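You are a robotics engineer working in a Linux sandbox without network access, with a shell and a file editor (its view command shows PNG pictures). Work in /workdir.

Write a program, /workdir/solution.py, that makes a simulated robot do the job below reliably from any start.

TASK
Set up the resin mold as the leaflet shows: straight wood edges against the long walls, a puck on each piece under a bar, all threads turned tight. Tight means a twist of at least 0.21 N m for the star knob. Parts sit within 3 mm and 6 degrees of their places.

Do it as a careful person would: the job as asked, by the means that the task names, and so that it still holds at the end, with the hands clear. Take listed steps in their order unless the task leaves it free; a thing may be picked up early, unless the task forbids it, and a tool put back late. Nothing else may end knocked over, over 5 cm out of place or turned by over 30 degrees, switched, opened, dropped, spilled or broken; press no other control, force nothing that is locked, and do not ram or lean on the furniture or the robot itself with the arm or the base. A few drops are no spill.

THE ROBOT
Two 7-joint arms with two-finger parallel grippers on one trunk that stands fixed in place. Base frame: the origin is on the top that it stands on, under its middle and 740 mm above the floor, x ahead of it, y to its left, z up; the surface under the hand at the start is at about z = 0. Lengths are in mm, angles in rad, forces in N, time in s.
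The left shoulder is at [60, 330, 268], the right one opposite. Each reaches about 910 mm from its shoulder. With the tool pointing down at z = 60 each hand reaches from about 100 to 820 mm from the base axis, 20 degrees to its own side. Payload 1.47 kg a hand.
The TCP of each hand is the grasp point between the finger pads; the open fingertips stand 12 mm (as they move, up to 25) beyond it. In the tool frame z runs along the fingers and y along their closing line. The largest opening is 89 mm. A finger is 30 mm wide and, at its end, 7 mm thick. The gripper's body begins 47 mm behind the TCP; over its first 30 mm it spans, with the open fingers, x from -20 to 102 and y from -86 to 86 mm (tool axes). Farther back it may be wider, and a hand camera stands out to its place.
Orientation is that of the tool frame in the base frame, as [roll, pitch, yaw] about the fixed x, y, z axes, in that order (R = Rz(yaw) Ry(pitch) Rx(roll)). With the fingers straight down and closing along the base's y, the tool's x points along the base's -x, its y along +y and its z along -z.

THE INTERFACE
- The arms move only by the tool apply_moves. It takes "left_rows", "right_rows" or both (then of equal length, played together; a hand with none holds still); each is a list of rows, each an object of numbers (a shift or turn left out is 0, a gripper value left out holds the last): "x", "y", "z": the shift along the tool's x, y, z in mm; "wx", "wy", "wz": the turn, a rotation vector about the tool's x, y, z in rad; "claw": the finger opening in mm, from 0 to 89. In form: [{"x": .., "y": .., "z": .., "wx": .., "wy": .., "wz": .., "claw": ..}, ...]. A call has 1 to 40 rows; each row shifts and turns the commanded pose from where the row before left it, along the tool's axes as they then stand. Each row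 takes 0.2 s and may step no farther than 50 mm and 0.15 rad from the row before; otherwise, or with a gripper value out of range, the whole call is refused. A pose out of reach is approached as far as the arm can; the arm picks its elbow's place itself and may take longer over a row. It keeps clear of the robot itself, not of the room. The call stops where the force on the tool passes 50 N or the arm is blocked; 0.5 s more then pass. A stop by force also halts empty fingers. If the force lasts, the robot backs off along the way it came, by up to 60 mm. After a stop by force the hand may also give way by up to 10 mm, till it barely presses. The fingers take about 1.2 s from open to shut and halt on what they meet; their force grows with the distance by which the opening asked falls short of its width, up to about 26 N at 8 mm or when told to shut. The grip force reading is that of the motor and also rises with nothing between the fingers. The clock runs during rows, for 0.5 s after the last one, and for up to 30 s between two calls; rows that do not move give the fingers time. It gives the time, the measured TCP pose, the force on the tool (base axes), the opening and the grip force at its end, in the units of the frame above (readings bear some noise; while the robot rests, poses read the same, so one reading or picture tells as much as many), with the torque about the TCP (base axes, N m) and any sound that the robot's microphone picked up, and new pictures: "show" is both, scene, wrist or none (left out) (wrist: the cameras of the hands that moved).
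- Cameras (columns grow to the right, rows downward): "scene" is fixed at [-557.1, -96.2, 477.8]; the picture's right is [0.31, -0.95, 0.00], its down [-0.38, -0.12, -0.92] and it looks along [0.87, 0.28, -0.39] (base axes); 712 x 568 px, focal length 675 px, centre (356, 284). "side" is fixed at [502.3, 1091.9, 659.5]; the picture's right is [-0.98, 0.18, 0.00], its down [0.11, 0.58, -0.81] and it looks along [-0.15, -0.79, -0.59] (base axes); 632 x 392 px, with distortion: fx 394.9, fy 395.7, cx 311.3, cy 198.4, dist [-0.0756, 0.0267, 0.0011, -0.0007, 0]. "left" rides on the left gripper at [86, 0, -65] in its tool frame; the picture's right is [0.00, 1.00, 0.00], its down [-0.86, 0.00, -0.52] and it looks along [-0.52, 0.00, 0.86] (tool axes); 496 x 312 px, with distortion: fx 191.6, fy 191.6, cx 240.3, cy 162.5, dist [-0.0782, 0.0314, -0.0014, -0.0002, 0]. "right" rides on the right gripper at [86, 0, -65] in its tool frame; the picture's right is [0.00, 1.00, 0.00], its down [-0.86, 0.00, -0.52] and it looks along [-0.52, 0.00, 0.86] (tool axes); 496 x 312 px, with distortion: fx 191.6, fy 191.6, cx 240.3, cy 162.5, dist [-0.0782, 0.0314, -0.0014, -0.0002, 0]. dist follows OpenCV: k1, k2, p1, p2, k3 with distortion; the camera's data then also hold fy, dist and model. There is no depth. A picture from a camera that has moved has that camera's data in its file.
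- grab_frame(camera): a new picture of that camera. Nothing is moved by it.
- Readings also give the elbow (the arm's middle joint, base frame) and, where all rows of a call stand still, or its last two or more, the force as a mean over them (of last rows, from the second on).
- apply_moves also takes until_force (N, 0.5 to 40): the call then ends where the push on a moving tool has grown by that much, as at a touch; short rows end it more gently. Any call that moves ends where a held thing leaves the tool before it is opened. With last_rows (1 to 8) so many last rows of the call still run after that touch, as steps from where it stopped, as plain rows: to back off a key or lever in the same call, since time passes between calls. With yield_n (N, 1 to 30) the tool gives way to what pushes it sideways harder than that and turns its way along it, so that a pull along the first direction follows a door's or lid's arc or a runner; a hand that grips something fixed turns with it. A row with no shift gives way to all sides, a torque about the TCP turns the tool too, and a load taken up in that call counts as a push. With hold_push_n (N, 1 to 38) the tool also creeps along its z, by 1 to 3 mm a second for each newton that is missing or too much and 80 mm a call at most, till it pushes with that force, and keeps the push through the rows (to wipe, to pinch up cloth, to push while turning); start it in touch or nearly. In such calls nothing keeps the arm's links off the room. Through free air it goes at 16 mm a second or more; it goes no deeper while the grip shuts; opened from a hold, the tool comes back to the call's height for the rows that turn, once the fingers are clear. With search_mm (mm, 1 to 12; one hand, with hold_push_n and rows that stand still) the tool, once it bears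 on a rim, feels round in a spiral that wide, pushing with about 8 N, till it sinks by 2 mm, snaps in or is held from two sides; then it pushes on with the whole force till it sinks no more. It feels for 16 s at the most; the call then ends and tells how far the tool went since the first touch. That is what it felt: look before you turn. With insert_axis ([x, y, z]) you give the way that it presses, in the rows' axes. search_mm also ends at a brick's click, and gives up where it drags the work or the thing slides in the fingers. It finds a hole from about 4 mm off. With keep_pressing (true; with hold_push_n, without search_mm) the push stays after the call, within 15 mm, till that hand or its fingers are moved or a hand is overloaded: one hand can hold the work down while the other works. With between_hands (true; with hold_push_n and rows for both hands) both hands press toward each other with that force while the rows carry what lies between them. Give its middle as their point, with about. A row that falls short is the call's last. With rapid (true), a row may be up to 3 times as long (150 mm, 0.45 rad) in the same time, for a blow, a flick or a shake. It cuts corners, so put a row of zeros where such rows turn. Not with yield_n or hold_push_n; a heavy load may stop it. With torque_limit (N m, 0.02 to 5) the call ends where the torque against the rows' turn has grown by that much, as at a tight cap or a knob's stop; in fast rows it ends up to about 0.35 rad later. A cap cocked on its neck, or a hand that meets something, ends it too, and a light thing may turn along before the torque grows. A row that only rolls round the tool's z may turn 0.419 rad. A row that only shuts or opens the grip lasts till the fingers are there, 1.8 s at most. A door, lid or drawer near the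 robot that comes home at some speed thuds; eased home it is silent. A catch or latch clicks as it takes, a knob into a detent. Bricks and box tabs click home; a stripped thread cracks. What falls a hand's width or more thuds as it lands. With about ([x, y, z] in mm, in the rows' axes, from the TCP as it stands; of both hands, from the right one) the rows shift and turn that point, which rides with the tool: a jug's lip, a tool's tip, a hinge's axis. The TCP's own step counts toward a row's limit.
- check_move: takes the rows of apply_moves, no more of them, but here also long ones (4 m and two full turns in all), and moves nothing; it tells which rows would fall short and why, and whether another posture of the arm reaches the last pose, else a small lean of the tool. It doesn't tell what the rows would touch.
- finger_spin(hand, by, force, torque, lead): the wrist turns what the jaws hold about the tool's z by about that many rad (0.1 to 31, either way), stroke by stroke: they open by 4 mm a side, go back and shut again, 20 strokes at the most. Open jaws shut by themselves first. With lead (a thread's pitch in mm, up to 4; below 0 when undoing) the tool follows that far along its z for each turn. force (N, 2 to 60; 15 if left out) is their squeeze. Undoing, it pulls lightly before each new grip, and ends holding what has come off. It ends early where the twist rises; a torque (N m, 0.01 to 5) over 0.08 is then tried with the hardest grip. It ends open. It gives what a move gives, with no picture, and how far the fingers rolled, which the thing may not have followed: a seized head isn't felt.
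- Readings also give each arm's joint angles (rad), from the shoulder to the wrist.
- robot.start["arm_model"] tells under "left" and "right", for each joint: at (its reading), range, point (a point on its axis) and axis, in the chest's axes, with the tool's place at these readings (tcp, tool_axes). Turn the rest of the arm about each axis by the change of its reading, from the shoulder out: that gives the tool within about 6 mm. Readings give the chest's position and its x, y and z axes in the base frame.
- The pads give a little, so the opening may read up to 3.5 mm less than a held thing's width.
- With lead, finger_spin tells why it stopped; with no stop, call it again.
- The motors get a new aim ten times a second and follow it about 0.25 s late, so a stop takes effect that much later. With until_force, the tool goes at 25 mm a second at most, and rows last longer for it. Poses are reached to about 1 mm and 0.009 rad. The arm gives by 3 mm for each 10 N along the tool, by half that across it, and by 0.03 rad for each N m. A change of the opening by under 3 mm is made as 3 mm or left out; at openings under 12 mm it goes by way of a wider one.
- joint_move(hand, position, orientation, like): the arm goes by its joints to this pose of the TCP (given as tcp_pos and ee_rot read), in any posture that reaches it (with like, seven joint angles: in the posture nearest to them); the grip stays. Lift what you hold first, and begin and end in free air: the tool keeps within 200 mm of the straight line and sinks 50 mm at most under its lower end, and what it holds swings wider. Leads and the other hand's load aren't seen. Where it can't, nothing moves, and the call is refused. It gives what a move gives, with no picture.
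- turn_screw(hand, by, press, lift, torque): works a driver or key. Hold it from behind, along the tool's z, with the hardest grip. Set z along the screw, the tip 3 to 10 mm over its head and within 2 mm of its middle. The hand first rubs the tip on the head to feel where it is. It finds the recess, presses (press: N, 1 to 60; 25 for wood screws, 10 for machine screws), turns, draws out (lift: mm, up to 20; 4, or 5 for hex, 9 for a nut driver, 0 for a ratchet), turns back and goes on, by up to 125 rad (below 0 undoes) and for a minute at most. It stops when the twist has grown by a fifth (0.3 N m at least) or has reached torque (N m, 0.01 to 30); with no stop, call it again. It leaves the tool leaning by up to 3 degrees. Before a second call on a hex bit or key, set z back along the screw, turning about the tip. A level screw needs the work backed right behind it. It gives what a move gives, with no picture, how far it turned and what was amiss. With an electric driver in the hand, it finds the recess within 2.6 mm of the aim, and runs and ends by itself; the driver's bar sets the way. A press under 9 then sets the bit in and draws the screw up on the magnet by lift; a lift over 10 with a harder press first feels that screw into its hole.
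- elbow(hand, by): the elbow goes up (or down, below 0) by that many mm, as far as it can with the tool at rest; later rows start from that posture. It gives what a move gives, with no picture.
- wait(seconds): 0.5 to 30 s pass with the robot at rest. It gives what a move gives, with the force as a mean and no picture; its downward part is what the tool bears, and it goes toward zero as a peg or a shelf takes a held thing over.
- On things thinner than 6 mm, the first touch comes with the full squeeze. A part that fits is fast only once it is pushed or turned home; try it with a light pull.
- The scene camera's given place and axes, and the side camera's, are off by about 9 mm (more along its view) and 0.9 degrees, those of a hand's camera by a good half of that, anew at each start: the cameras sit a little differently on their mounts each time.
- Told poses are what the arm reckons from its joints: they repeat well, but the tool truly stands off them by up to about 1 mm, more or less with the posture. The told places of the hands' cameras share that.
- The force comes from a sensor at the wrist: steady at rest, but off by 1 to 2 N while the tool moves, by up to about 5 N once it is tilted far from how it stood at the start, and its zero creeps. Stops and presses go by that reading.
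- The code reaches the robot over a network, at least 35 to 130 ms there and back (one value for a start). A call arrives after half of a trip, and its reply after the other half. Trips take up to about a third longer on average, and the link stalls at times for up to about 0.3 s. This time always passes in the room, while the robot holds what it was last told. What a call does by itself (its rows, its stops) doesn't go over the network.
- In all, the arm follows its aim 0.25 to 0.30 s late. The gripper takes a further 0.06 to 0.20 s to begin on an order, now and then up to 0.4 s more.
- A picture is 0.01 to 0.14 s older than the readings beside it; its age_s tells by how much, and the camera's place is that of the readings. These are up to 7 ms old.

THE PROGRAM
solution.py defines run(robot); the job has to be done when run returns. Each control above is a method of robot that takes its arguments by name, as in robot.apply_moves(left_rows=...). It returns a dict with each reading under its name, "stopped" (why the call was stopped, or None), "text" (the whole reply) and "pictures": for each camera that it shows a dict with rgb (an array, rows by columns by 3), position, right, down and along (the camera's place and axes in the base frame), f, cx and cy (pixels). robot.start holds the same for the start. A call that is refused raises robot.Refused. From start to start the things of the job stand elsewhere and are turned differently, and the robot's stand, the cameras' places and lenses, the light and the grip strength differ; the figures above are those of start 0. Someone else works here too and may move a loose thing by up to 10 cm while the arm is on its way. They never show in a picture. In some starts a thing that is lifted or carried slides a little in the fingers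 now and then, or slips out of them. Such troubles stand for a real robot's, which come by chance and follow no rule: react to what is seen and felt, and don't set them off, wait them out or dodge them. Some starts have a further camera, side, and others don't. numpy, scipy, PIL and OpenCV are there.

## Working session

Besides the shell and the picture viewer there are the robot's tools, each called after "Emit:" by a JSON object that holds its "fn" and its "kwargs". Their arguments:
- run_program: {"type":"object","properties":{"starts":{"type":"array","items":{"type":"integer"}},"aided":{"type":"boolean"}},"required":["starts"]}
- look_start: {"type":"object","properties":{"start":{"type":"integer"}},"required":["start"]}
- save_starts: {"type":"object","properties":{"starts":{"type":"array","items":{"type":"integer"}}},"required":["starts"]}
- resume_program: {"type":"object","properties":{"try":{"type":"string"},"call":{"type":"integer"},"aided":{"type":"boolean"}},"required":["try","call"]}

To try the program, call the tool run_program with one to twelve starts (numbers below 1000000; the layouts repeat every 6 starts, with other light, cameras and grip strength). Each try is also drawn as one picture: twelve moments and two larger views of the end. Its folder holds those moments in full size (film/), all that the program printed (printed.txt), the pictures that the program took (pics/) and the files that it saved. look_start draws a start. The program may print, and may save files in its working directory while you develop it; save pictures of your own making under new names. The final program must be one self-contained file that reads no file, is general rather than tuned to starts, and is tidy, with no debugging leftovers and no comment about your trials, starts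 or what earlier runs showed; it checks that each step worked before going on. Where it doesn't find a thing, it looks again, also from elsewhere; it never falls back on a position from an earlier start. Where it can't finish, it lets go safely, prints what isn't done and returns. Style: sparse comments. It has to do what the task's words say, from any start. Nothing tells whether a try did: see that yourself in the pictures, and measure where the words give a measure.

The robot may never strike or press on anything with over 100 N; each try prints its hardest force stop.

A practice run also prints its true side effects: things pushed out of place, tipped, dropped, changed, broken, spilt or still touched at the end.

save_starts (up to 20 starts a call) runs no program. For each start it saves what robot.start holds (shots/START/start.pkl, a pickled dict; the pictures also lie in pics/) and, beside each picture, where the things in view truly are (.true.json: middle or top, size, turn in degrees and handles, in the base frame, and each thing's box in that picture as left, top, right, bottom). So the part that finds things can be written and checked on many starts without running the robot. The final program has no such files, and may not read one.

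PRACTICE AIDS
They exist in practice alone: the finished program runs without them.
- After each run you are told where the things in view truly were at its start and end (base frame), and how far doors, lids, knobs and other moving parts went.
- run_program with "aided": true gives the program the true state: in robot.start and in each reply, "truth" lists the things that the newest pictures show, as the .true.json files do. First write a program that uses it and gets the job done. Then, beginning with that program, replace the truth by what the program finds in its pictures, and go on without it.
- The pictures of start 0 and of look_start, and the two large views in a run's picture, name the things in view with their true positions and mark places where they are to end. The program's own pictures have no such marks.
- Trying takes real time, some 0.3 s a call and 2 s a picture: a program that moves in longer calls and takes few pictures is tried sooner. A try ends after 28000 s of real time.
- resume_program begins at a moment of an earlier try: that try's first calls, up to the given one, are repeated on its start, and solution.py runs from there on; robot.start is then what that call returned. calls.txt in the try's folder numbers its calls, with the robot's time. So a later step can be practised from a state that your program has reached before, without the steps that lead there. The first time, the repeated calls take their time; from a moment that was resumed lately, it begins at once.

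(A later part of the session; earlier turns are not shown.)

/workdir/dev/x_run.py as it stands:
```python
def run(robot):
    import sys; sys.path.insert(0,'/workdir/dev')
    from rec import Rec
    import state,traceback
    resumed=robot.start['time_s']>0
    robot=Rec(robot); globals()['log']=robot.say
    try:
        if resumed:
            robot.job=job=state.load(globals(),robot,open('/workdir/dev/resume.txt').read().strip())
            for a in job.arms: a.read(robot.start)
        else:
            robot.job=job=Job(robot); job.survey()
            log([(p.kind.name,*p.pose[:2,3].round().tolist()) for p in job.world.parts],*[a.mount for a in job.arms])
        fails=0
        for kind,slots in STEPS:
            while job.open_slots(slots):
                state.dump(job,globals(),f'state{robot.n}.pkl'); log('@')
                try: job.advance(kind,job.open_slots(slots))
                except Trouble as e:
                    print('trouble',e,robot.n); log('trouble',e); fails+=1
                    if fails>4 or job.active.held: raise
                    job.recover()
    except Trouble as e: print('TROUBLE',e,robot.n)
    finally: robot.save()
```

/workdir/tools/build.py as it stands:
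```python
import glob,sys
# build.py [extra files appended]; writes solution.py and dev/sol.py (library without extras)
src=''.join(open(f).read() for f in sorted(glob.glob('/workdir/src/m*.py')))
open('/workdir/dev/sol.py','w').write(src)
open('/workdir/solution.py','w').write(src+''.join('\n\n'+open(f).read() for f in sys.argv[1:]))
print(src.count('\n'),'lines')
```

```bash
cd /workdir; cat src/m3_vision.py; nproc; free -g
```

```text
# ---------------------------------------------------------------- pictures

class View:
    """A hand camera's picture, with its colours judged against the green table."""

    def __init__(self, picture, arm):
        axes = np.array([picture["right"], picture["down"], picture["along"]]).T
        self.told = frame(Rot.from_matrix(axes).as_matrix(), picture["position"])
        self.tool = self.told @ inv(CAMERA)
        self.hand, self.mount = arm.name, arm.mount
        self.lens = [picture[k] for k in ("f", "cx", "cy")] + list(picture["dist"][:4])
        self.rgb = np.float32(picture["rgb"])
        self.clear = self.past_fingers(arm.opening)
        smooth = cv2.GaussianBlur(self.rgb, (0, 0), 0.6) + 6
        r, g, b = np.moveaxis(smooth, -1, 0)
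        table = (g > 1.05 * r) & (g > 1.08 * b) & (g > 60) & (r > 0.65 * g) & (b > 0.62 * g)
        if table.mean() > 0.04:
            arm.green = np.median(smooth[table], 0)
        self.colours = colour_masks(np.log(smooth / arm.green))

    @property
    def pose(self):
        return self.told @ twist(self.mount)

    def project(self, P, pose=None):
        X = apply(inv(self.pose if pose is None else pose), P)
        f, cx, cy, k1, k2, p1, p2 = self.lens
        x, y = np.moveaxis(X[..., :2] / np.maximum(X[..., 2:], 1e-3), -1, 0).clip(-5, 5)
        r2 = x * x + y * y
        g = 1 + k1 * r2 + k2 * r2 * r2
        return np.stack([f * (x * g + 2 * p1 * x * y + p2 * (r2 + 2 * x * x)) + cx,
                         f * (y * g + 2 * p2 * x * y + p1 * (r2 + 2 * y * y)) + cy], -1)

    def past_fingers(self, opening):
        mask = np.ones(self.rgb.shape[:2], np.uint8)
        tip, y = reach_of_tips(opening), opening / 2
        for side in (1, -1):
            corners = [(x, side * (y + dy), tip + dz) for x in (-17, 17)
                       for dy, dz in ((-2, 2), (9, 2), (-2, -45), (32, -60))]
            u = self.project(np.array(corners), CAMERA @ twist(self.mount))
            cv2.fillConvexPoly(mask, cv2.convexHull(np.int32(u.round())), 0)
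        mask[:2] = mask[-2:] = mask[:, :2] = mask[:, -2:] = 0
        return mask

    def closeness(self, xy):
        """How well table places are seen: 1 from 300 mm right above."""
        eye = self.pose[:3, 3]
        return (300 * eye[2] / (norm(xy - eye[:2]) ** 2 + eye[2] ** 2)) ** 3

    def sees(self, P):
        return sample(self.clear, self.project(P), cv2.INTER_NEAREST) > 0

    def shows(self, colour, u):
        return sample(self.colours[colour] * self.clear, u, cv2.INTER_NEAREST)


def sample(image, u, how=cv2.INTER_LINEAR):
    flat = np.float32(u).reshape(-1, 2)
    padded = np.pad(flat, ((0, -len(flat) % 512 + 512), (0, 0))).reshape(-1, 512, 2)
    values = cv2.remap(image, padded, None, how).reshape(-1, *image.shape[2:])
    return values[:len(flat)].reshape(u.shape[:-1] + image.shape[2:])


def colour_masks(logs):
    red, light, blue = logs[..., 0] - logs[..., 1], logs[..., 1], logs[..., 2] - logs[..., 1]
    wood = (red > 0.16) & (red < 0.68) & (red - blue > 0.15)
    grey = (red > 0.09) & (red < 0.33) & (blue > 0.04) & (blue < 0.28)
    masks = {
        "green": (red > -0.17) & (red < 0.09) & (abs(blue) < 0.11) & (light > -0.7),
        "blue": (red < -0.1) & (blue > 0.24),
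        "red": red > 0.68,
        "tan": wood & (light - 3 * blue > -0.2),
        "brown": wood & (light - 3 * blue < 0.15),
        "white": grey & (light > -0.25),
        "shade": (red < 0) & (light < -0.42),
        "black": (grey & (light < -0.12)) | ((light < -0.95) & (abs(red - 0.1) < 0.22) & (abs(blue) < 0.25)),
    }
    masks["solid"] = ~masks["green"]
    return {name: np.uint8(mask) for name, mask in masks.items()}


# ---------------------------------------------------------------- fitting outlines

def edge_matches(view, kind, T, reach, edges="outline"):
    """Model points of the kind at pose T, the edges found near them, and the edges' normals.

    edges is "outline", "top" for the upper part of that, or "all" to add the creases within it.
    """
    eye = apply(inv(T), view.pose[:3, 3])
    facing = ((eye[:2] - kind.points) * kind.normals).sum(1) > 0
    groups = [(kind.points[~facing], kind.normals[~facing], kind.height, False),
              (kind.bores, kind.bore_normals, kind.height, True),
              (kind.points[facing], kind.normals[facing], kind.foot, False),
              (kind.points[facing], kind.normals[facing], kind.height, True)]
    groups = groups[:2 + ("top", "outline", "all").index(edges)]
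    P = np.concatenate([lifted(points, z) for points, _, z, _ in groups])
    N = lifted(np.concatenate([group[1] for group in groups]), 0)
    inner = np.concatenate([np.full(len(group[0]), group[3]) for group in groups])
    u = view.project(apply(T, P))
    n = unit(view.project(apply(T, P + 0.1 * np.cross(N, [0, 0, 1]))) - u)[:, ::-1] * [1, -1]
    n *= np.sign(((view.project(apply(T, P + 0.1 * N)) - u) * n).sum(1))[:, None]
    s = np.arange(-reach - 3, reach + 3.1, 0.5)
    line = u[:, None] + s[:, None] * n[:, None]
    profile = sample(view.rgb, line)
    step = norm(profile[:, 4:] - profile[:, :-4])
    own = view.shows(kind.colour, line)
    outside = view.shows("green", line) if kind is BASE else sample(view.clear, line, cv2.INTER_NEAREST) > own
    valid = own[:, :-10] & (outside[:, 10:] | inner[:, None])
    score = step[:, 3:-3] * valid * np.exp(-0.5 * (s[5:-5] / reach) ** 2)
    peak = score.argmax(1)[:, None] + np.arange(7)
    strength = np.take_along_axis(step, peak, 1)
    weight = np.maximum(strength - 0.4 * strength.max(1, keepdims=True), 1e-6)
    offset = (weight * s[peak + 2]).sum(1) / weight.sum(1)
    good = (score.max(1) > 10) & (abs(strength.argmax(1) - 3) <= 1)
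    return P[good], (u + offset[:, None] * n)[good], n[good]


def robust_fit(model, count, kinds, sigma, reaches, edges="outline"):
    """Fits x, with a prior about zero, so that the outlines lie on the pictures' edges.

    model(x) lists (view, camera pose, part pose). Returns x, its spread and the count of matching points.
    """
    x, sigma = np.zeros(count), np.asarray(sigma, float)
    for reach in reaches:
        matches = []
        for kind, (view, camera, T) in zip(kinds, model(x)):
            matches.append(edge_matches(view, kind, view.pose @ inv(camera) @ T, reach, edges))

        def misfit(y):
            return np.concatenate([((view.project(apply(T, P), camera) - u) * n).sum(1)
                                   for (view, camera, T), (P, u, n) in zip(model(y), matches)])

        # Blur moves all edges of an outline in or out alike; that is fitted too.
        r0 = misfit(x)
        blur = 0.3 * np.repeat(np.eye(len(matches)), [len(m[0]) for m in matches], 0)
        J = np.c_[np.stack([(misfit(x + 1e-3 * d) - r0) * 1e3 for d in np.diag(sigma)], 1), blur]
        dx, prior = np.zeros((2, J.shape[1]))
        prior[:count] = x / np.maximum(sigma, 1e-9)
        for scale in np.geomspace(reach, max(0.4, reach / 5), 6):
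            w = 1 / (1 + ((r0 + J @ dx) / scale) ** 2) ** 2
            H = (J.T * w) @ J + np.eye(len(dx))
            dx = -np.linalg.solve(H, (J.T * w) @ r0 + prior)
        x = x + dx[:count] * sigma
    return x, np.sqrt(np.diag(np.linalg.inv(H)))[:count] * sigma, int((abs(r0 + J @ dx) < 0.8).sum())


def fit_pose(views, kind, T, sigma, reaches, edges="outline"):
    """Refines the pose T; sigma says how far it may shift and turn along its own axes."""
    x, spread, count = robust_fit(lambda y: [(v, v.pose, T @ twist(y)) for v in views], 6,
                                  [kind] * len(views), sigma, reaches, edges)
    return T @ twist(x), spread, count


def calibrate(views, base, arms):
    """Finds how each camera sits on its hand, and the base's pose, from the base's outline."""
    first = {arm.name: 3 + 6 * i for i, arm in enumerate(arms)}
    old = np.concatenate([np.zeros(3)] + [arm.mount for arm in arms])

    def model(y):
        T = base @ at(y[0], y[1], 0, y[2])
        return [(v, v.told @ twist((old + y)[first[v.hand]:][:6]), T) for v in views]

    sigma = [10, 10, 0.05] + [6, 6, 10, 0.012, 0.012, 0.012] * len(arms)
    x, spread, count = robust_fit(model, len(sigma), [BASE] * len(views), sigma, (12, 8, 4, 2, 2), "top")
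    for arm in arms:
        arm.mount[:] = (old + x)[first[arm.name]:][:6]
    return base @ at(x[0], x[1], 0, x[2]), spread, count


# ---------------------------------------------------------------- finding parts

def evidence(views, colour, cells, heights):
    """From -1 where the table shows through, to 1 where something of that colour fills the heights."""
    pro, contra = np.zeros((2,) + cells.shape[:-1])
    for view in views:
        weight = view.closeness(cells)
        near = weight > 0.01
        u = np.stack([view.project(lifted(cells[near], z)) for z in heights])
        empty = view.shows("green", u).max(0) | view.shows("shade", u[-1])
        pro[near] += weight[near] * (view.shows(colour, u).min(0) > empty)
        contra[near] += weight[near] * empty
    return (pro - contra) / (pro + contra + 0.01)


def stencil(polygon, yaw, cell, border):
    half = int((norm(polygon).max() + border) / cell) + 3
    image = np.zeros((8 * half + 4,) * 2, np.uint8)
    cv2.fillPoly(image, [np.int32(((polygon @ rz(yaw)[:2, :2].T)[:, ::-1] / cell + half) * 4 + 2)], 1)
    outside = cv2.distanceTransform(1 - image, cv2.DIST_L2, 3) * cell / 4
    inner, ring = (cv2.resize(np.float32(m), (2 * half + 1,) * 2, interpolation=cv2.INTER_AREA)
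                   for m in (image, (outside > cell / 2) & (outside < border)))
    return inner / inner.sum() - ring / ring.sum()


def best_matches(field, stencils):
    """The best score at each cell over the stencils' turns, and that turn."""
    best, turn = np.full(field.shape, -9, np.float32), np.zeros(field.shape)
    for yaw, kernel in stencils:
        score = cv2.filter2D(np.float32(field), -1, kernel, borderType=cv2.BORDER_CONSTANT)
        turn[score > best] = yaw
        best = np.maximum(best, score)
    return best, turn


def detect(views, kind, region, taken, colour=None):
    """Lists (score, pose) of likely parts of the kind in a region of the table, the best first.

    taken(points) tells which places are filled by known things.
    """
    cell, colour = 5 if kind is BASE else 2, colour or kind.colour
    heights = np.linspace(kind.foot + 2, kind.height - 1, 3)
    coarse = grid(*region, 5)
    likely = (evidence(views, colour, coarse, heights[2:]) > 0) & ~taken(lifted(coarse, 1))
    span = 2 * np.pi / kind.ways if kind.ways else 1e-3
    stencils = [(a, stencil(kind.outline, a, cell, 3.5 * cell)) for a in np.arange(0, span, 1.6 * cell / kind.half[0])]
    found = []
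    for box in ndimage.find_objects(ndimage.label(ndimage.binary_dilation(likely, iterations=4))[0]):
        if likely[box].sum() * 25 < 0.8 * kind.half.prod():
            continue
        cells = grid(coarse[box][0, 0], coarse[box][-1, -1], cell)
        field = np.where(taken(lifted(cells, 1)), -0.5, evidence(views, colour, cells, heights))
        best, turn = best_matches(field, stencils)
        while best.max() > 0.6:
            i = np.unravel_index(best.argmax(), best.shape)
            found.append((float(best[i]), at(*cells[i], 0, turn[i])))
            best[kind.distance(apply(inv(found[-1][1]), lifted(cells, 1))) < kind.half[1]] = -9
    return sorted(found, key=lambda f: -f[0])


def shares(view, kind, T):
    """The shares of a part's top that are in view, that show its colour, and that show bare table."""
    P = apply(T, lifted(kind.inside, kind.height))
    seen, u = view.sees(P), view.project(P)
    return [seen.mean()] + [view.shows(c, u).sum() / max(seen.sum(), 1) for c in (kind.colour, "green")]


def right_way_round(views, kind, T):
    """T or its half turn, whichever has the notches where the pictures show them."""
    if kind.ways != 1:
        return T
    vote = 0
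    for view in views:
        top, gone, kept = (apply(T, lifted(P, kind.height)) for P in (kind.inside, kind.notches, -kind.notches))
        both = view.sees(gone) & view.sees(kept)
        if both.any() and view.sees(top).any():
            colour = np.median(sample(view.rgb, view.project(top[view.sees(top)])), 0)
            odd = [norm(sample(view.rgb, view.project(P[both])) - colour).clip(0, 60).sum() for P in (gone, kept)]
            vote += view.closeness(T[:2, 3]) * (odd[0] - odd[1])
    return T if vote >= 0 else T @ at(yaw=np.pi)


def find_leaflet(views, base):
    """The pose of the leaflet's lower edge, with +y toward its back."""
    cells = grid(base[:2, 3] - 560, base[:2, 3] + 560, 5)
    field = evidence(views, "white", cells, [6])
    field[BASE.distance(apply(inv(base), lifted(cells, 1))) < 8] = -1
    local = lifted(grid((-260, -260), (261, 261), 5), 0)

    def kernel(yaw):
        x, y, _ = np.moveaxis(local @ rz(yaw), -1, 0)
        sheet, front = (abs(x) < 212) & (y > 0) & (y < 16), (abs(x) < 212) & (y < 0) & (y > -16)
        flanks = (abs(abs(x) - 228) < 14) & (abs(y - 4) < 12)
        return yaw, np.float32(sheet / sheet.sum() - 0.7 * front / front.sum() - 0.3 * flanks / flanks.sum())

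    yaws = yaw_of(base) + np.add.outer([0, np.pi], np.arange(-0.5, 0.5, 0.02)).ravel()
    best, turn = best_matches(field, map(kernel, yaws))
    away = ((cells - base[:2, 3]) * np.stack([-np.sin(turn), np.cos(turn)], -1)).sum(-1)
    best[(away < 70) | (away > 350)] = -9
    i = np.unravel_index(best.argmax(), best.shape)
    return at(*cells[i], 0, turn[i]) if best[i] > 1.1 else None
2
               total        used        free      shared  buff/cache   available
Mem:               3           0           2           0           0           3
Swap:              0           0           0
```

```bash
cd /workdir; python tools/build.py dev/x_run.py; tail -30 solution.py | head -8
```

```text
1522 lines
    top = kind.outline[:, 1].max()
    tips = [(GRIPS[kind][0], top - OPEN / 2 + dy, z + 15 * abs(grip[2, 0]))
            for dy, z in ((WOOD_GAP + 3, 78), (WOOD_GAP + 3, 13), (-1.5, 13))]
    return [goal @ at(*p) @ R @ at(z=-reach_of_tips(OPEN)) for p in tips]


def run(robot):
    import sys; sys.path.insert(0,'/workdir/dev')
```

Emit:
{"fn": "run_program", "kwargs": {"starts": [54,55,56,57,58,59]}}

```text
start 54: the program ran to its end; ended at 480 s after 219 calls; force stops 0; side effects: none; picture: runs/021_start54/film.png
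truly, at the start (base frame, mm): mold base middle [388.0, 201.0, 40.0], turned -129.0 degrees; long wall middle [524.0, 534.0, 20.0], turned -112.0 degrees; long wall middle [573.0, 452.0, 20.0], turned -135.0 degrees; cross wall middle [576.0, 360.0, 20.0], turned -60.0 degrees; cross wall middle [615.0, 318.0, 20.0], turned -57.0 degrees; cross wall middle [772.0, 396.0, 20.0], turned -14.0 degrees; walnut piece middle [139.0, 281.0, 12.0], turned -133.0 degrees; red puck middle [289.0, -127.0, 8.0], turned -123.0 degrees; walnut piece middle [80.0, 147.0, 12.0], turned -121.0 degrees; red puck middle [46.0, -141.0, 8.0], turned -111.0 degrees; maple piece middle [186.0, 60.0, 12.0], turned -142.0 degrees; red puck middle [228.0, -180.0, 8.0], turned -121.0 degrees; maple piece middle [89.0, -43.0, 12.0], turned -138.0 degrees; red puck middle [306.0, -202.0, 8.0], turned -142.0 degrees; clamp bar middle [237.0, -8.0, 5.0], turned -51.0 degrees; clamp bar middle [273.0, -42.0, 5.0], turned -45.0 degrees
truly, at the end (base frame, mm): mold base middle [388.0, 201.0, 40.0], turned -129.0 degrees; long wall middle [442.0, 158.0, 35.0], turned 51.0 degrees; long wall middle [335.0, 244.0, 35.0], turned -129.0 degrees; cross wall middle [459.0, 287.0, 35.0], turned -129.0 degrees; cross wall middle [389.0, 201.0, 35.0], turned -129.0 degrees; cross wall middle [319.0, 113.0, 35.0], turned -129.0 degrees; walnut piece middle [139.0, 281.0, 12.0], turned -133.0 degrees; red puck middle [289.0, -127.0, 8.0], turned -123.0 degrees; walnut piece middle [323.0, 180.0, 27.0], turned -129.0 degrees; red puck middle [46.0, -141.0, 8.0], turned -111.0 degrees; maple piece middle [186.0, 60.0, 12.0], turned -142.0 degrees; red puck middle [228.0, -180.0, 8.0], turned -121.0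 degrees; maple piece middle [89.0, -43.0, 12.0], turned -138.0 degrees; red puck middle [306.0, -202.0, 8.0], turned -142.0 degrees; clamp bar middle [237.0, -8.0, 5.0], turned -51.0 degrees; clamp bar middle [273.0, -42.0, 5.0], turned -45.0 degrees
trouble the walnut piece is not where it was 164
trouble the left arm did not arrive: None 215
TROUBLE the left arm finds no free way 219

start 55: the program ran to its end; ended at 1089 s after 550 calls; force stops 0; side effects: none; picture: runs/021_start55/film.png
truly, at the start (base frame, mm): mold base middle [384.0, 144.0, 40.0], turned -139.0 degrees; long wall middle [470.0, 461.0, 20.0], turned -103.0 degrees; long wall middle [576.0, 396.0, 20.0], turned -131.0 degrees; cross wall middle [567.0, 288.0, 20.0], turned -31.0 degrees; cross wall middle [611.0, 233.0, 20.0], turned -38.0 degrees; cross wall middle [765.0, 348.0, 20.0], turned -21.0 degrees; walnut piece middle [92.0, 153.0, 12.0], turned -150.0 degrees; red puck middle [253.0, -223.0, 8.0], turned -141.0 degrees; walnut piece middle [143.0, 53.0, 12.0], turned -167.0 degrees; red puck middle [114.0, -189.0, 8.0], turned -150.0 degrees; maple piece middle [200.0, -10.0, 12.0], turned -134.0 degrees; red puck middle [328.0, -230.0, 8.0], turned -121.0 degrees; maple piece middle [69.0, -112.0, 12.0], turned -131.0 degrees; red puck middle [136.0, -280.0, 8.0], turned -151.0 degrees; clamp bar middle [227.0, -69.0, 5.0], turned -45.0 degrees; clamp bar middle [262.0, -118.0, 5.0], turned -47.0 degrees
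truly, at the end (base frame, mm): mold base middle [384.0, 144.0, 40.0], turned -139.0 degrees; long wall middle [429.0, 92.0, 35.0], turned 41.0 degrees; long wall middle [338.0, 195.0, 35.0], turned -139.0 degrees; cross wall middle [384.0, 143.0, 35.0], turned -139.0 degrees; cross wall middle [299.0, 69.0, 35.0], turned -139.0 degrees; cross wall middle [468.0, 218.0, 35.0], turned -139.0 degrees; walnut piece middle [316.0, 135.0, 27.0], turned -139.0 degrees; red puck middle [253.0, -223.0, 8.0], turned -141.0 degrees; walnut piece middle [401.0, 210.0, 27.0], turned -139.0 degrees; red puck middle [114.0, -189.0, 8.0], turned -150.0 degrees; maple piece middle [354.0, 93.0, 27.0], turned 41.0 degrees; red puck middle [328.0, -230.0, 8.0], turned -121.0 degrees; maple piece middle [450.0, 151.0, 27.0], turned 41.0 degrees; red puck middle [136.0, -280.0, 8.0], turned -151.0 degrees; clamp bar middle [227.0, -69.0, 5.0], turned -45.0 degrees; clamp bar middle [262.0, -118.0, 5.0], turned -47.0 degrees
trouble a finger met something beside the maple piece 229
trouble no hand can take a maple piece 329
trouble no hand can take a maple piece 406
trouble no hand can take a maple piece 482
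trouble no hand can take a maple piece 549
TROUBLE no hand can take a maple piece 549

start 56: the program ran to its end; ended at 981 s after 480 calls; force stops 0; side effects: none; picture: runs/021_start56/film.png
truly, at the start (base frame, mm): mold base middle [371.0, 217.0, 40.0], turned -137.0 degrees; long wall middle [525.0, 508.0, 20.0], turned -149.0 degrees; long wall middle [598.0, 485.0, 20.0], turned -134.0 degrees; cross wall middle [554.0, 381.0, 20.0], turned -46.0 degrees; cross wall middle [629.0, 331.0, 20.0], turned -54.0 degrees; cross wall middle [706.0, 505.0, 20.0], turned -49.0 degrees; walnut piece middle [137.0, 189.0, 12.0], turned -133.0 degrees; red puck middle [297.0, -109.0, 8.0], turned -169.0 degrees; walnut piece middle [33.0, 186.0, 12.0], turned -120.0 degrees; red puck middle [106.0, -127.0, 8.0], turned -166.0 degrees; maple piece middle [187.0, 61.0, 12.0], turned -134.0 degrees; red puck middle [272.0, -153.0, 8.0], turned -133.0 degrees; maple piece middle [83.0, -69.0, 12.0], turned -132.0 degrees; red puck middle [189.0, -144.0, 8.0], turned -160.0 degrees; clamp bar middle [247.0, -7.0, 5.0], turned -47.0 degrees; clamp bar middle [273.0, -42.0, 5.0], turned -45.0 degrees
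truly, at the end (base frame, mm): mold base middle [371.0, 217.0, 40.0], turned -137.0 degrees; long wall middle [324.0, 267.0, 35.0], turned -137.0 degrees; long wall middle [417.0, 167.0, 35.0], turned 43.0 degrees; cross wall middle [453.0, 293.0, 35.0], turned 43.0 degrees; cross wall middle [371.0, 217.0, 35.0], turned 43.0 degrees; cross wall middle [289.0, 140.0, 35.0], turned -137.0 degrees; walnut piece middle [303.0, 206.0, 27.0], turned -137.0 degrees; red puck middle [297.0, -109.0, 8.0], turned -169.0 degrees; walnut piece middle [386.0, 282.0, 27.0], turned -137.0 degrees; red puck middle [106.0, -127.0, 8.0], turned -166.0 degrees; maple piece middle [354.0, 150.0, 27.0], turned 43.0 degrees; red puck middle [272.0, -153.0, 8.0], turned -133.0 degrees; maple piece middle [426.0, 241.0, 27.0], turned 43.0 degrees; red puck middle [189.0, -144.0, 8.0], turned -160.0 degrees; clamp bar middle [247.0, -7.0, 5.0], turned -47.0 degrees; clamp bar middle [273.0, -42.0, 5.0], turned -45.0 degrees
trouble the maple piece slipped out 244
trouble a finger met something beside the maple piece 275
trouble no hand can take a maple piece 346
trouble no hand can take a maple piece 413
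trouble no hand can take a maple piece 480
TROUBLE no hand can take a maple piece 480

start 57: the program ran to its end; ended at 1262 s after 538 calls; force stops 0; side effects: none; picture: runs/021_start57/film.png
truly, at the start (base frame, mm): mold base middle [440.0, -156.0, 40.0], turned -40.0 degrees; long wall middle [119.0, -5.0, 20.0], turned -50.0 degrees; long wall middle [159.0, 48.0, 20.0], turned -49.0 degrees; cross wall middle [271.0, 5.0, 20.0], turned 45.0 degrees; cross wall middle [267.0, 59.0, 20.0], turned 42.0 degrees; cross wall middle [159.0, 116.0, 20.0], turned 50.0 degrees; walnut piece middle [432.0, -466.0, 12.0], turned -46.0 degrees; red puck middle [804.0, -346.0, 8.0], turned -61.0 degrees; walnut piece middle [616.0, -542.0, 12.0], turned -7.0 degrees; red puck middle [785.0, -500.0, 8.0], turned -17.0 degrees; maple piece middle [563.0, -375.0, 12.0], turned -45.0 degrees; red puck middle [730.0, -431.0, 8.0], turned -10.0 degrees; maple piece middle [664.0, -462.0, 12.0], turned -49.0 degrees; red puck middle [868.0, -420.0, 8.0], turned -33.0 degrees; clamp bar middle [647.0, -344.0, 5.0], turned 35.0 degrees; clamp bar middle [691.0, -285.0, 5.0], turned 48.0 degrees
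truly, at the end (base frame, mm): mold base middle [439.0, -155.0, 40.0], turned -40.0 degrees; long wall middle [395.0, -208.0, 35.0], turned -40.0 degrees; long wall middle [484.0, -103.0, 35.0], turned 140.0 degrees; cross wall middle [527.0, -227.0, 35.0], turned -40.0 degrees; cross wall middle [440.0, -155.0, 35.0], turned -40.0 degrees; cross wall middle [355.0, -82.0, 35.0], turned 140.0 degrees; walnut piece middle [373.0, -149.0, 27.0], turned -40.0 degrees; red puck middle [510.0, -160.0, 47.0], turned -10.0 degrees; walnut piece middle [464.0, -215.0, 27.0], turned -41.0 degrees; red puck middle [456.0, -222.0, 47.0], turned -148.0 degrees; maple piece middle [422.0, -91.0, 27.0], turned 140.0 degrees; red puck middle [424.0, -88.0, 47.0], turned 40.0 degrees; maple piece middle [508.0, -164.0, 27.0], turned 140.0 degrees; red puck middle [371.0, -149.0, 47.0], turned -164.0 degrees; clamp bar middle [397.0, -118.0, 60.0], turned 140.0 degrees; clamp bar middle [483.0, -191.0, 60.0], turned 140.0 degrees
trouble the maple piece is not where it was 214

start 58: the program ran to its end; ended at 1243 s after 527 calls; force stops 0; side effects: none; picture: runs/021_start58/film.png
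truly, at the start (base frame, mm): mold base middle [374.0, 197.0, 40.0], turned -134.0 degrees; long wall middle [498.0, 518.0, 20.0], turned -154.0 degrees; long wall middle [590.0, 477.0, 20.0], turned -133.0 degrees; cross wall middle [556.0, 374.0, 20.0], turned -43.0 degrees; cross wall middle [655.0, 332.0, 20.0], turned -60.0 degrees; cross wall middle [744.0, 455.0, 20.0], turned -61.0 degrees; walnut piece middle [143.0, 178.0, 12.0], turned -155.0 degrees; red puck middle [203.0, -180.0, 8.0], turned -119.0 degrees; walnut piece middle [24.0, 116.0, 12.0], turned -137.0 degrees; red puck middle [26.0, -94.0, 8.0], turned -157.0 degrees; maple piece middle [213.0, 59.0, 12.0], turned -134.0 degrees; red puck middle [324.0, -125.0, 8.0], turned -111.0 degrees; maple piece middle [101.0, -29.0, 12.0], turned -133.0 degrees; red puck middle [77.0, -146.0, 8.0], turned -106.0 degrees; clamp bar middle [229.0, -12.0, 5.0], turned -36.0 degrees; clamp bar middle [280.0, -64.0, 5.0], turned -44.0 degrees
truly, at the end (base frame, mm): mold base middle [372.0, 196.0, 40.0], turned -134.0 degrees; long wall middle [322.0, 244.0, 35.0], turned -134.0 degrees; long wall middle [421.0, 148.0, 35.0], turned 46.0 degrees; cross wall middle [450.0, 276.0, 35.0], turned -134.0 degrees; cross wall middle [372.0, 196.0, 35.0], turned -134.0 degrees; cross wall middle [294.0, 115.0, 35.0], turned -134.0 degrees; walnut piece middle [304.0, 182.0, 27.0], turned -134.0 degrees; red puck middle [439.0, 208.0, 47.0], turned -104.0 degrees; walnut piece middle [383.0, 262.0, 27.0], turned -134.0 degrees; red puck middle [382.0, 264.0, 47.0], turned -172.0 degrees; maple piece middle [437.0, 210.0, 27.0], turned 46.0 degrees; red puck middle [302.0, 185.0, 47.0], turned 55.0 degrees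; maple piece middle [359.0, 129.0, 27.0], turned 46.0 degrees; red puck middle [361.0, 127.0, 47.0], turned -151.0 degrees; clamp bar middle [410.0, 237.0, 60.0], turned 46.0 degrees; clamp bar middle [333.0, 155.0, 60.0], turned -134.0 degrees

start 59: the program ran to its end; ended at 1361 s after 593 calls; force stops 0; side effects: none; picture: runs/021_start59/film.png
truly, at the start (base frame, mm): mold base middle [380.0, 162.0, 40.0], turned -133.0 degrees; long wall middle [518.0, 485.0, 20.0], turned -118.0 degrees; long wall middle [581.0, 412.0, 20.0], turned -137.0 degrees; cross wall middle [567.0, 301.0, 20.0], turned -37.0 degrees; cross wall middle [579.0, 166.0, 20.0], turned -57.0 degrees; cross wall middle [694.0, 310.0, 20.0], turned -62.0 degrees; walnut piece middle [81.0, 147.0, 12.0], turned -117.0 degrees; red puck middle [161.0, -155.0, 8.0], turned -140.0 degrees; walnut piece middle [146.0, 39.0, 12.0], turned -147.0 degrees; red puck middle [96.0, -212.0, 8.0], turned -113.0 degrees; maple piece middle [224.0, 13.0, 12.0], turned -142.0 degrees; red puck middle [263.0, -261.0, 8.0], turned -102.0 degrees; maple piece middle [77.0, -117.0, 12.0], turned -120.0 degrees; red puck middle [206.0, -283.0, 8.0], turned -113.0 degrees; clamp bar middle [242.0, -68.0, 5.0], turned -37.0 degrees; clamp bar middle [347.0, -83.0, 5.0], turned -50.0 degrees
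truly, at the end (base frame, mm): mold base middle [380.0, 163.0, 40.0], turned -132.0 degrees; long wall middle [431.0, 117.0, 35.0], turned 48.0 degrees; long wall middle [329.0, 209.0, 35.0], turned -132.0 degrees; cross wall middle [380.0, 162.0, 35.0], turned -132.0 degrees; cross wall middle [457.0, 245.0, 35.0], turned -132.0 degrees; cross wall middle [304.0, 80.0, 35.0], turned -132.0 degrees; walnut piece middle [318.0, 143.0, 27.0], turned -133.0 degrees; red puck middle [448.0, 177.0, 47.0], turned 148.0 degrees; walnut piece middle [389.0, 229.0, 27.0], turned -132.0 degrees; red puck middle [312.0, 149.0, 47.0], turned 85.0 degrees; maple piece middle [370.0, 95.0, 27.0], turned 48.0 degrees; red puck middle [387.0, 232.0, 47.0], turned 66.0 degrees; maple piece middle [445.0, 178.0, 27.0], turned 48.0 degrees; red puck middle [373.0, 93.0, 47.0], turned -65.0 degrees; clamp bar middle [418.0, 203.0, 60.0], turned -132.0 degrees; clamp bar middle [342.0, 121.0, 60.0], turned 47.0 degrees
trouble joint_move was refused: it found no way there; nothing moved 237
trouble the puck was not gripped 301
trouble the puck was not gripped 339
```

```bash
cd /workdir
ls runs/021_start58 runs/021_start58/film; cat runs/021_start58/printed.txt | head; cat runs/021_start54/log.txt | cut -c1-220
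```

```text
runs/021_start58:
calls.txt
film
film.png
log.txt
pics
pics.pkl
printed.txt
solution.py
state102.pkl
state120.pkl
state139.pkl
state165.pkl
state193.pkl
state216.pkl
state232.pkl
state256.pkl
state274.pkl
state292.pkl
state312.pkl
state333.pkl
state351.pkl
state370.pkl
state410.pkl
state448.pkl
state48.pkl
state489.pkl
state66.pkl
state84.pkl
trace.txt

runs/021_start58/film:
00_0s.png
01_44s.png
02_96s.png
03_139s.png
04_198s.png
05_279s.png
06_430s.png
07_595s.png
08_778s.png
09_927s.png
10_1087s.png
11_1243s.png
c50 p23 [('maple piece', 185.0, 58.0), ('puck', 307.0, -200.0), ('star knob', 240.0, 324.0), ('star knob', 298.0, 360.0), ('long wall', 572.0, 452.0), ('long wall', 523.0, 533.0), ('cross wall', 575.0, 360.0), ('cross wa
c50 p23 @
c50 p23 long wall left [523 533] -> [441 158] slot 0.00 2.00 1.50 [-0.36 0.4 -0.06 2.1 0.04 0.64 -2.38] [0.38 0.14 0.04 2.43 -0.01 0.57 1.33]
c60 p26 held [-1.3 0.2 0.2|-0 -0 0] 139 [-2.1 0.2 0.1|-0 7 -0] 149
c60 p26 base [0.0 0.1 -0.0|0 -0 -2] 105 [0.7 0.41]
c60 p26 off [-1.7 -0.1 0.0|0 -4 3]
c62 p27 held [-0.3 0.0 0.0|0 1 -0] 142 [-0.8 0.0 -0.0|-0 7 -1] 147
c62 p27 base [0.1 0.0 0.0|-0 -0 -0] 101 [0.71 0.41]
c62 p27 off [0.2 -0.3 0.0|-6 4 -6]
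c64 p27 left 0.17
c67 p28 base [0.2 -0.0 -0.0|-0 0 -0] 111 [0.6 0.32]
c67 p28 free z [0.3 -0.4 0.3|-0 -0 1]
c67 p28 left at [-0.4 -0.4 0.0|0 0 2] 255 [0.98 0.91 0]
c67 p28 @
c67 p28 long wall left [572 452] -> [335 243] slot 0.00 1.70 2.20 [-0.23 0.46 -0.01 2.01 0 0.68 0.55] [0.25 -0.26 0.06 2.88 0.03 0.51 1.18]
c78 p31 held [0.3 -0.0 0.2|0 -0 -1] 142 [0.4 -0.1 0.4|0 -3 -1] 143
c78 p31 base [-0.3 0.4 0.4|0 0 2] 197 [0.55 0.28]
c78 p31 off [-0.6 0.0 -0.0|2 -0 8]
c80 p32 held [0.0 -0.0 0.1|0 -1 -0] 143 [0.2 -0.0 0.2|0 -4 -1] 143
c80 p32 base [-0.2 0.1 0.6|0 -0 0] 186 [0.49 0.27]
c80 p32 off [-0.3 0.3 -0.0|2 -1 -0]
c82 p32 left 0.65
c85 p33 base [0.3 -0.3 0.5|0 -0 -0] 201 [0.48 0.27]
c85 p33 free z [0.3 0.3 -0.1|-0 -6 -0]
c85 p33 left at [0.9 0.3 0.0|0 0 0] 272 [0.97 0.92 0]
c85 p33 @
c85 p33 cross wall left [575 360] -> [458 288] slot 0.00 1.70 1.60 [0 0.43 -0.06 2.06 0.04 0.66 0.44] [0.26 0.09 -0.15 2.5 0.03 0.55 -0.59]
c96 p36 held [-0.6 -0.0 0.1|0 -0 -1] 37 [-0.5 0.0 0.5|-0 -8 -1] 42
c96 p36 base [0.2 0.6 0.4|-0 -0 2] 322 [0.19 0.34]
c96 p36 off [-0.5 -0.5 -0.0|2 -3 -2]
c98 p37 held [-0.1 0.0 -0.0|-0 -0 -0] 35 [-0.8 0.0 -0.4|-0 -2 -1] 36
c98 p37 base [0.1 0.1 0.8|-0 -1 0] 243 [0.19 0.35]
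c98 p37 off [0.4 0.3 -0.0|-4 3 0]
c100 p37 left 37.38
c101 p37 left -0.02
c104 p38 base [-0.2 -0.3 0.5|-0 -0 -3] 323 [0.2 0.35]
c104 p38 free z [0.1 0.1 -0.3|-0 2 1]
c104 p38 left at [-0.0 0.1 0.0|0 0 1] 83 [1 1 0]
c104 p38 @
c104 p38 cross wall left [614 317] -> [388 200] slot 0.00 1.80 1.50 [0.01 0.53 0.02 1.88 -0.01 0.73 0.6] [0.33 -0.04 0.05 2.66 0 0.52 -0.3]
c115 p41 held [-0.4 0.1 0.1|-0 -0 0] 38 [-0.2 0.2 0.9|-1 -5 -1] 44
c115 p41 base [0.2 -0.5 0.2|0 0 -2] 293 [0.24 0.32]
c115 p41 off [0.1 -0.1 -0.0|-3 0 -3]
c117 p42 held [-0.2 -0.0 0.1|0 -0 -0] 39 [-0.2 0.1 0.5|-0 0 -2] 44
c117 p42 base [-0.1 0.1 0.1|0 0 -1] 246 [0.23 0.33]
c117 p42 off [0.1 -0.1 -0.0|5 4 5]
c119 p42 left 38.44
c120 p42 left 38.04
c122 p43 held [-0.1 -0.0 0.0|0 -0 -1] 41 [0.4 0.1 0.8|-0 -2 -2] 42
c122 p43 base [-0.1 0.6 0.2|-0 0 3] 257 [0.21 0.32]
c122 p43 off [-1.7 0.5 0.0|-2 -3 6]
c124 p43 left 38.32
c125 p43 left 38.32
c127 p44 held [-0.1 -0.0 0.0|0 0 -0] 38 [0.5 0.1 0.8|-0 -3 -2] 43
c127 p44 base [0.1 -0.0 0.1|-0 -0 0] 252 [0.21 0.33]
c127 p44 off [0.1 0.8 -0.0|-4 0 -8]
c129 p44 left 38.78
c130 p44 left 38.58
c132 p45 held [-0.1 0.0 0.0|-0 0 -0] 37 [0.6 0.1 0.8|-0 -5 -2] 42
c132 p45 base [-0.0 -0.2 0.1|-0 -0 0] 252 [0.22 0.33]
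c132 p45 off [2.2 -0.0 -0.0|4 -4 2]
c134 p45 left -0.13
c137 p46 base [-0.0 0.2 0.1|-0 -0 -1] 286 [0.22 0.32]
c137 p46 free z [0.5 0.6 -0.7|-0 9 0]
c137 p46 left at [-0.0 0.6 0.0|0 0 0] 90 [1 1 0]
c137 p46 @
c137 p46 cross wall left [772 395] -> [319 113] slot 1.00 4.00 2.50 [0.03 1.05 -0.08 1.01 -0.21 1.04 1.42] [0.61 -0.21 0.11 2.95 0.07 0.14 -0.02]
c149 p49 held [-0.6 0.0 0.1|-0 -0 -0] 51 [-1.2 0.0 -0.3|-0 1 -0] 55
c149 p49 base [-0.0 0.1 -0.1|-0 -0 1] 355 [0.28 0.31]
c149 p49 off [-0.2 0.5 -0.0|-1 5 -4]
c151 p50 held [-0.3 0.0 -0.1|-0 -0 -0] 53 [-0.5 0.0 -0.4|-0 -1 -0] 52
c151 p50 base [-0.4 -0.3 -0.0|-0 0 -1] 291 [0.28 0.32]
c151 p50 off [0.4 -0.0 0.1|7 -3 -4]
c153 p50 left 0.06
c156 p51 base [0.1 0.2 -0.2|-0 -0 1] 367 [0.26 0.3]
c156 p51 free z [0.4 0.0 -0.3|-0 6 -9]
c156 p51 left at [-0.0 -0.0 0.0|0 0 -7] 92 [1 1 0]
c156 p51 @
c156 p51 walnut piece right [79 145] -> [339 169] slot 0.50 2.60 2.90 [0.47 0.66 1.1 2.21 -0.87 0.8 1.12] [1.13 0.58 0.01 1.81 -0.01 0.75 0.25]
c164 p53 trouble the walnut piece is not where it was
c171 p55 mold 1.58 [47, 48] [0.6 -0.3 0.0|0 0 -1]
c180 p58 @
c180 p58 walnut piece right [56 193] -> [338 168] slot 0.80 2.50 3.50 [1.15 0.47 0.46 2.09 -0.33 0.66 -2.31] [0.35 0.88 0.97 1.76 -0.86 0.99 -2.38]
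c195 p61 held [0.2 -0.6 -0.1|0 0 1] 56 [-2.0 -0.5 -1.7|0 17 3] 72
c195 p61 base [-0.9 -1.2 -0.1|-0 -0 -3] 124 [0.62 0.38]
c195 p61 off [1.3 0.1 0.0|2 -2 -4]
c197 p62 held [0.1 -0.2 -0.0|0 0 0] 53 [-2.0 -0.1 -1.5|-0 16 1] 71
c197 p62 base [-0.4 -0.3 -0.1|-0 0 1] 102 [0.68 0.36]
c197 p62 off [0.5 -0.4 0.0|-3 2 -0]
c199 p62 left 0.07
c205 p62 push False [0.1 -1.8 -0.4|5 0 1]
c208 p63 base [-0.3 -0.6 0.2|0 0 -1] 383 [0.54 0.24]
c208 p63 free z [-1.3 -0.2 0.1|0 -64 -12]
c208 p63 left at [0.7 0.1 0.0|0 0 -10] 88 [1 0.95 0]
c208 p63 @
c208 p63 walnut piece left [138 281] -> [70 130] spot 6.60 3.10 2.40 [0.32 -0.23 -0.83 2.96 0.11 1.05 -2.84] [0.92 -0 -0.15 2.78 0.59 1.04 -2.84]
c215 p64 trouble the left arm did not arrive: None
```

View /workdir/runs/021_start58/film.png

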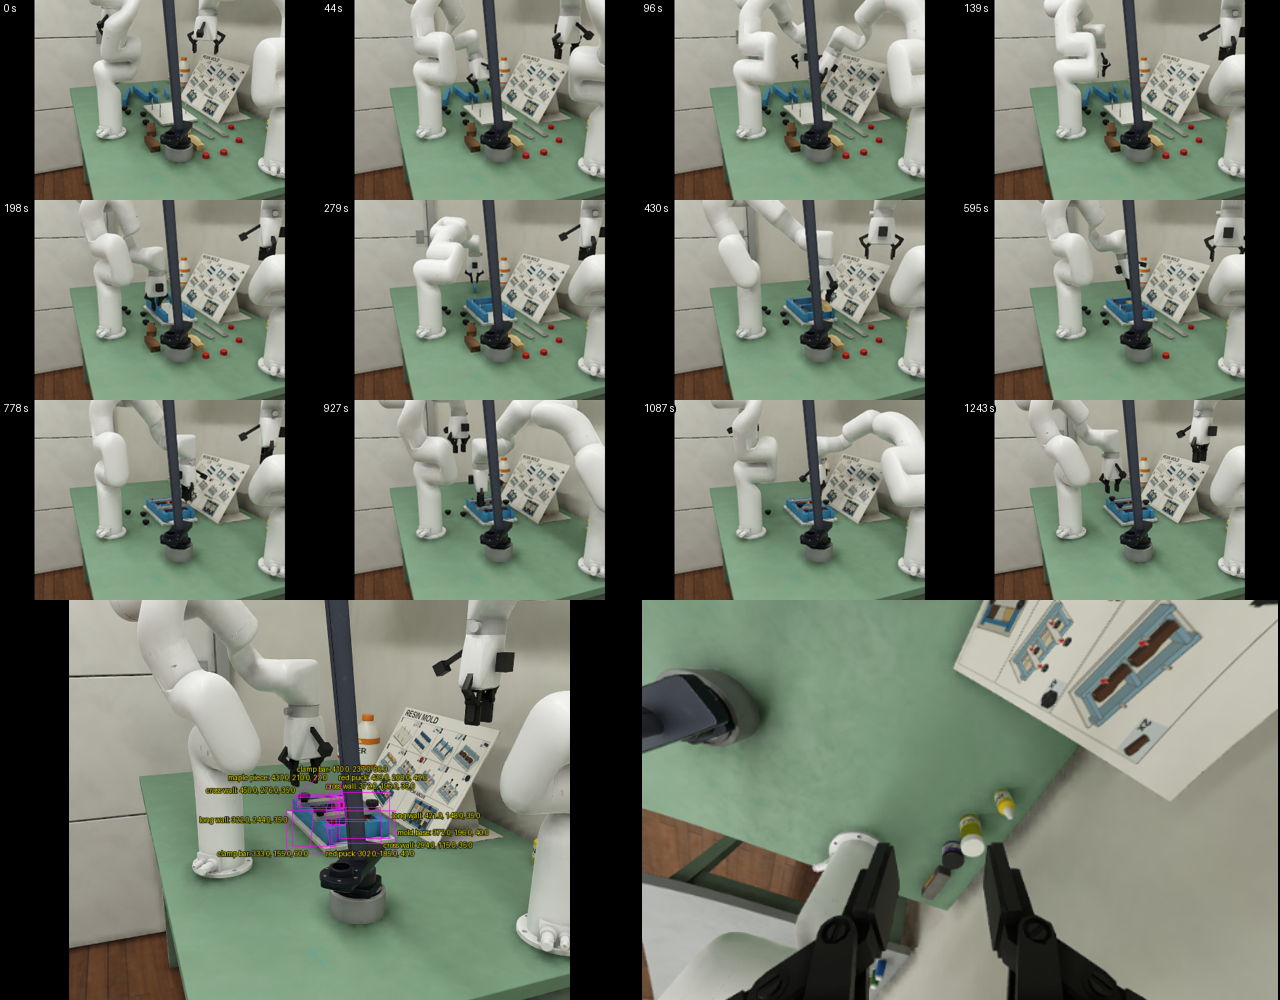

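```bash
cd /workdir; sed -n '207,220p' runs/021_start54/trace.txt | cut -c1-330; echo; grep -n "" runs/021_start55/log.txt | sed -n '/maple piece .*slot/,$p' | head -50 | cut -c1-200
```

```text
207 t=454.8 apply_moves right {'right_rows': 7} real=1.8 p=[299.8, 187.8, 130.9] F=[1.1, -0.4, -0.8] T=[0.05, 0.17, 0.02] w=88.4 g=0.0 q=[0.3, 0.73, 1.06, 1.71, -0.7, 1.13, -2.46]
208 t=455.6 apply_moves right {'right_rows': 1, 'show': 'wrist'} real=0.9 p=[299.7, 188.0, 130.7] F=[1.0, -0.4, -0.8] T=[0.06, 0.15, 0.01] w=88.4 g=0.0 q=[0.3, 0.73, 1.06, 1.71, -0.7, 1.13, -2.46]
209 t=462.1 joint_move right {} real=4.1 p=[314.8, -136.4, 325.6] F=[1.0, -0.3, -1.2] T=[0.04, 0.15, 0.01] w=88.4 g=0.0 q=[0.65, -0.54, 0.0, 2.26, 0.0, 1.42, -1.5] like=[0.65, -0.54, 0.0, 2.26, 0.0, 1.42, -1.5]
210 t=464.6 joint_move left {} real=1.8 p=[80.6, 533.2, 269.4] F=[-0.5, 0.6, 0.0] T=[-0.09, -0.09, 0.02] w=17.2 g=0.1 q=[-1.39, -0.67, -0.19, 2.47, 0.05, 1.67, -1.35] like=[-1.45, -0.66, -0.14, 2.47, 0.07, 1.67, -1.37]
211 t=467.1 joint_move left {} real=1.9 p=[169.4, 321.5, 143.5] F=[-0.3, 0.8, 0.2] T=[-0.08, -0.06, 0.1] w=17.2 g=0.0 q=[0.13, -0.69, -0.64, 2.87, -0.01, 1.52, -2.56] like=[0.12, -0.69, -0.63, 2.87, -0.01, 1.52, -2.56]
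212 t=469.1 apply_moves left {'left_rows': 2} real=1.3 p=[170.0, 321.3, 144.2] F=[2.1, -0.1, -1.0] T=[-0.1, -0.06, 0.06] w=89.2 g=0.0 q=[0.13, -0.69, -0.64, 2.87, -0.01, 1.52, -2.56]
213 t=470.0 apply_moves left {'left_rows': 1, 'show': 'wrist'} real=0.8 p=[169.9, 321.3, 144.2] F=[2.2, -0.1, -1.0] T=[-0.1, -0.06, 0.06] w=89.2 g=0.1 q=[0.13, -0.69, -0.64, 2.87, -0.01, 1.52, -2.56]
214 t=471.8 apply_moves left {'left_rows': 2} real=1.2 p=[169.4, 321.5, 143.6] F=[-0.1, 0.7, -0.1] T=[-0.1, 0.0, 0.06] w=44.4 g=0.0 q=[0.13, -0.69, -0.64, 2.87, -0.01, 1.52, -2.56]
215 t=472.9 apply_moves left {'left_rows': 4} real=0.8 p=[169.0, 321.4, 111.9] F=[-0.3, 0.5, 0.2] T=[-0.06, -0.04, 0.07] w=44.4 g=0.0 q=[0.15, -0.6, -0.69, 2.92, -0.02, 1.39, -2.61]
216 t=474.1 apply_moves left {'left_rows': 2} real=0.9 p=[169.0, 321.5, 111.7] F=[0.3, 0.4, -0.1] T=[-0.09, -0.05, 0.09] w=49.2 g=0.1 q=[0.15, -0.6, -0.68, 2.92, -0.02, 1.39, -2.6]
217 t=477.3 apply_moves left {'left_rows': 5} real=2.3 p=[169.2, 321.8, 150.4] F=[-0.1, 0.5, 0.1] T=[-0.07, -0.03, 0.06] w=49.6 g=0.0 q=[0.87, -1.88, -1.31, 2.78, -0.63, 2.02, -1.48]
218 t=478.9 apply_moves left {'left_rows': 2} real=1.2 p=[169.6, 321.8, 150.2] F=[2.2, -0.2, -1.1] T=[-0.12, -0.02, 0.07] w=88.8 g=0.0 q=[0.86, -1.89, -1.32, 2.77, -0.63, 2.02, -1.48]
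219 t=479.8 apply_moves left {'left_rows': 1, 'show': 'wrist'} real=1.0 p=[169.5, 321.8, 150.1] F=[2.3, -0.2, -1.0] T=[-0.11, -0.02, 0.05] w=88.8 g=0.0 q=[0.86, -1.89, -1.32, 2.77, -0.63, 2.02, -1.48]

112:c209 p60 maple piece right [201 -10] -> [354 91] slot 0.50 1.50 3.50 [0.99 0.07 0.15 2.63 -0.02 0.45 0.36] [-0.07 0.67 1 2.09 -0.8 0.82 -2.43]
113:c220 p63 held [-0.1 0.2 -0.0|-0 -0 1] 65 [1.1 0.3 -0.8|-0 -11 -1] 76
114:c220 p63 base [-0.9 -0.6 0.3|0 -0 1] 122 [0.58 0.4]
115:c220 p63 off [1.1 -0.6 0.0|2 -2 0]
116:c222 p64 held [-0.0 0.2 0.0|-0 -1 0] 68 [1.1 0.2 -0.8|-0 -11 -0] 75
117:c222 p64 base [-0.9 -0.2 0.4|-0 -0 1] 99 [0.56 0.39]
118:c222 p64 off [1.8 1.0 0.0|2 -3 1]
119:c224 p64 left -0.02
120:c229 p64 trouble a finger met something beside the maple piece
121:c235 p66 mold 1.59 [43, 43] [1.3 -2.1 0.0|0 0 -2]
122:c304 p95 @
123:c304 p95 maple piece left [69 -112] -> [437 167] slot 0.50 2.90 2.50 [0.33 0.61 1.17 2.33 -0.87 0.75 -0.14] [0.61 0.26 -0.14 2.33 0.07 0.55 1.14]
124:c316 p98 held [0.3 -0.1 -0.0|0 0 -1] 31 [-1.5 0.3 -1.2|-0 47 7] 84
125:c316 p98 base [-1.9 2.2 0.0|-0 -0 4] 232 [0.17 0.3]
126:c316 p98 off [-1.9 -1.7 -0.1|2 -44 -6]
127:c318 p99 held [0.1 -0.0 -0.0|0 -0 0] 69 [0.2 0.0 0.2|-0 -1 1] 67
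128:c318 p99 base [-0.1 0.5 -0.1|0 -0 -1] 209 [0.14 0.29]
129:c318 p99 off [0.8 -1.0 0.0|-1 -5 6]
130:c320 p99 left -0.25
131:c326 p99 push False [-0.2 -1.2 0.4|4 -2 -5]
132:c329 p100 base [-0.2 0.3 -0.0|-0 0 -1] 330 [0.15 0.28]
133:c329 p100 free z [-0.7 -0.4 0.2|-0 -7 -3]
134:c329 p100 left at [-0.7 -0.4 0.0|0 0 -2] 95 [1 0.99 0]
135:c329 p100 @
136:c329 p100 trouble no hand can take a maple piece
137:c335 p102 mold 1.58 [46, 47] [1.3 0.9 0.0|0 0 2]
138:c406 p132 @
139:c406 p132 trouble no hand can take a maple piece
140:c412 p134 mold 1.60 [46, 47] [0.1 0.2 0.0|0 0 0]
141:c482 p164 @
142:c482 p164 trouble no hand can take a maple piece
143:c487 p166 mold 1.60 [46, 47] [-0.0 -0.4 0.0|0 0 -0]
144:c549 p196 @
145:c549 p196 trouble no hand can take a maple piece
```

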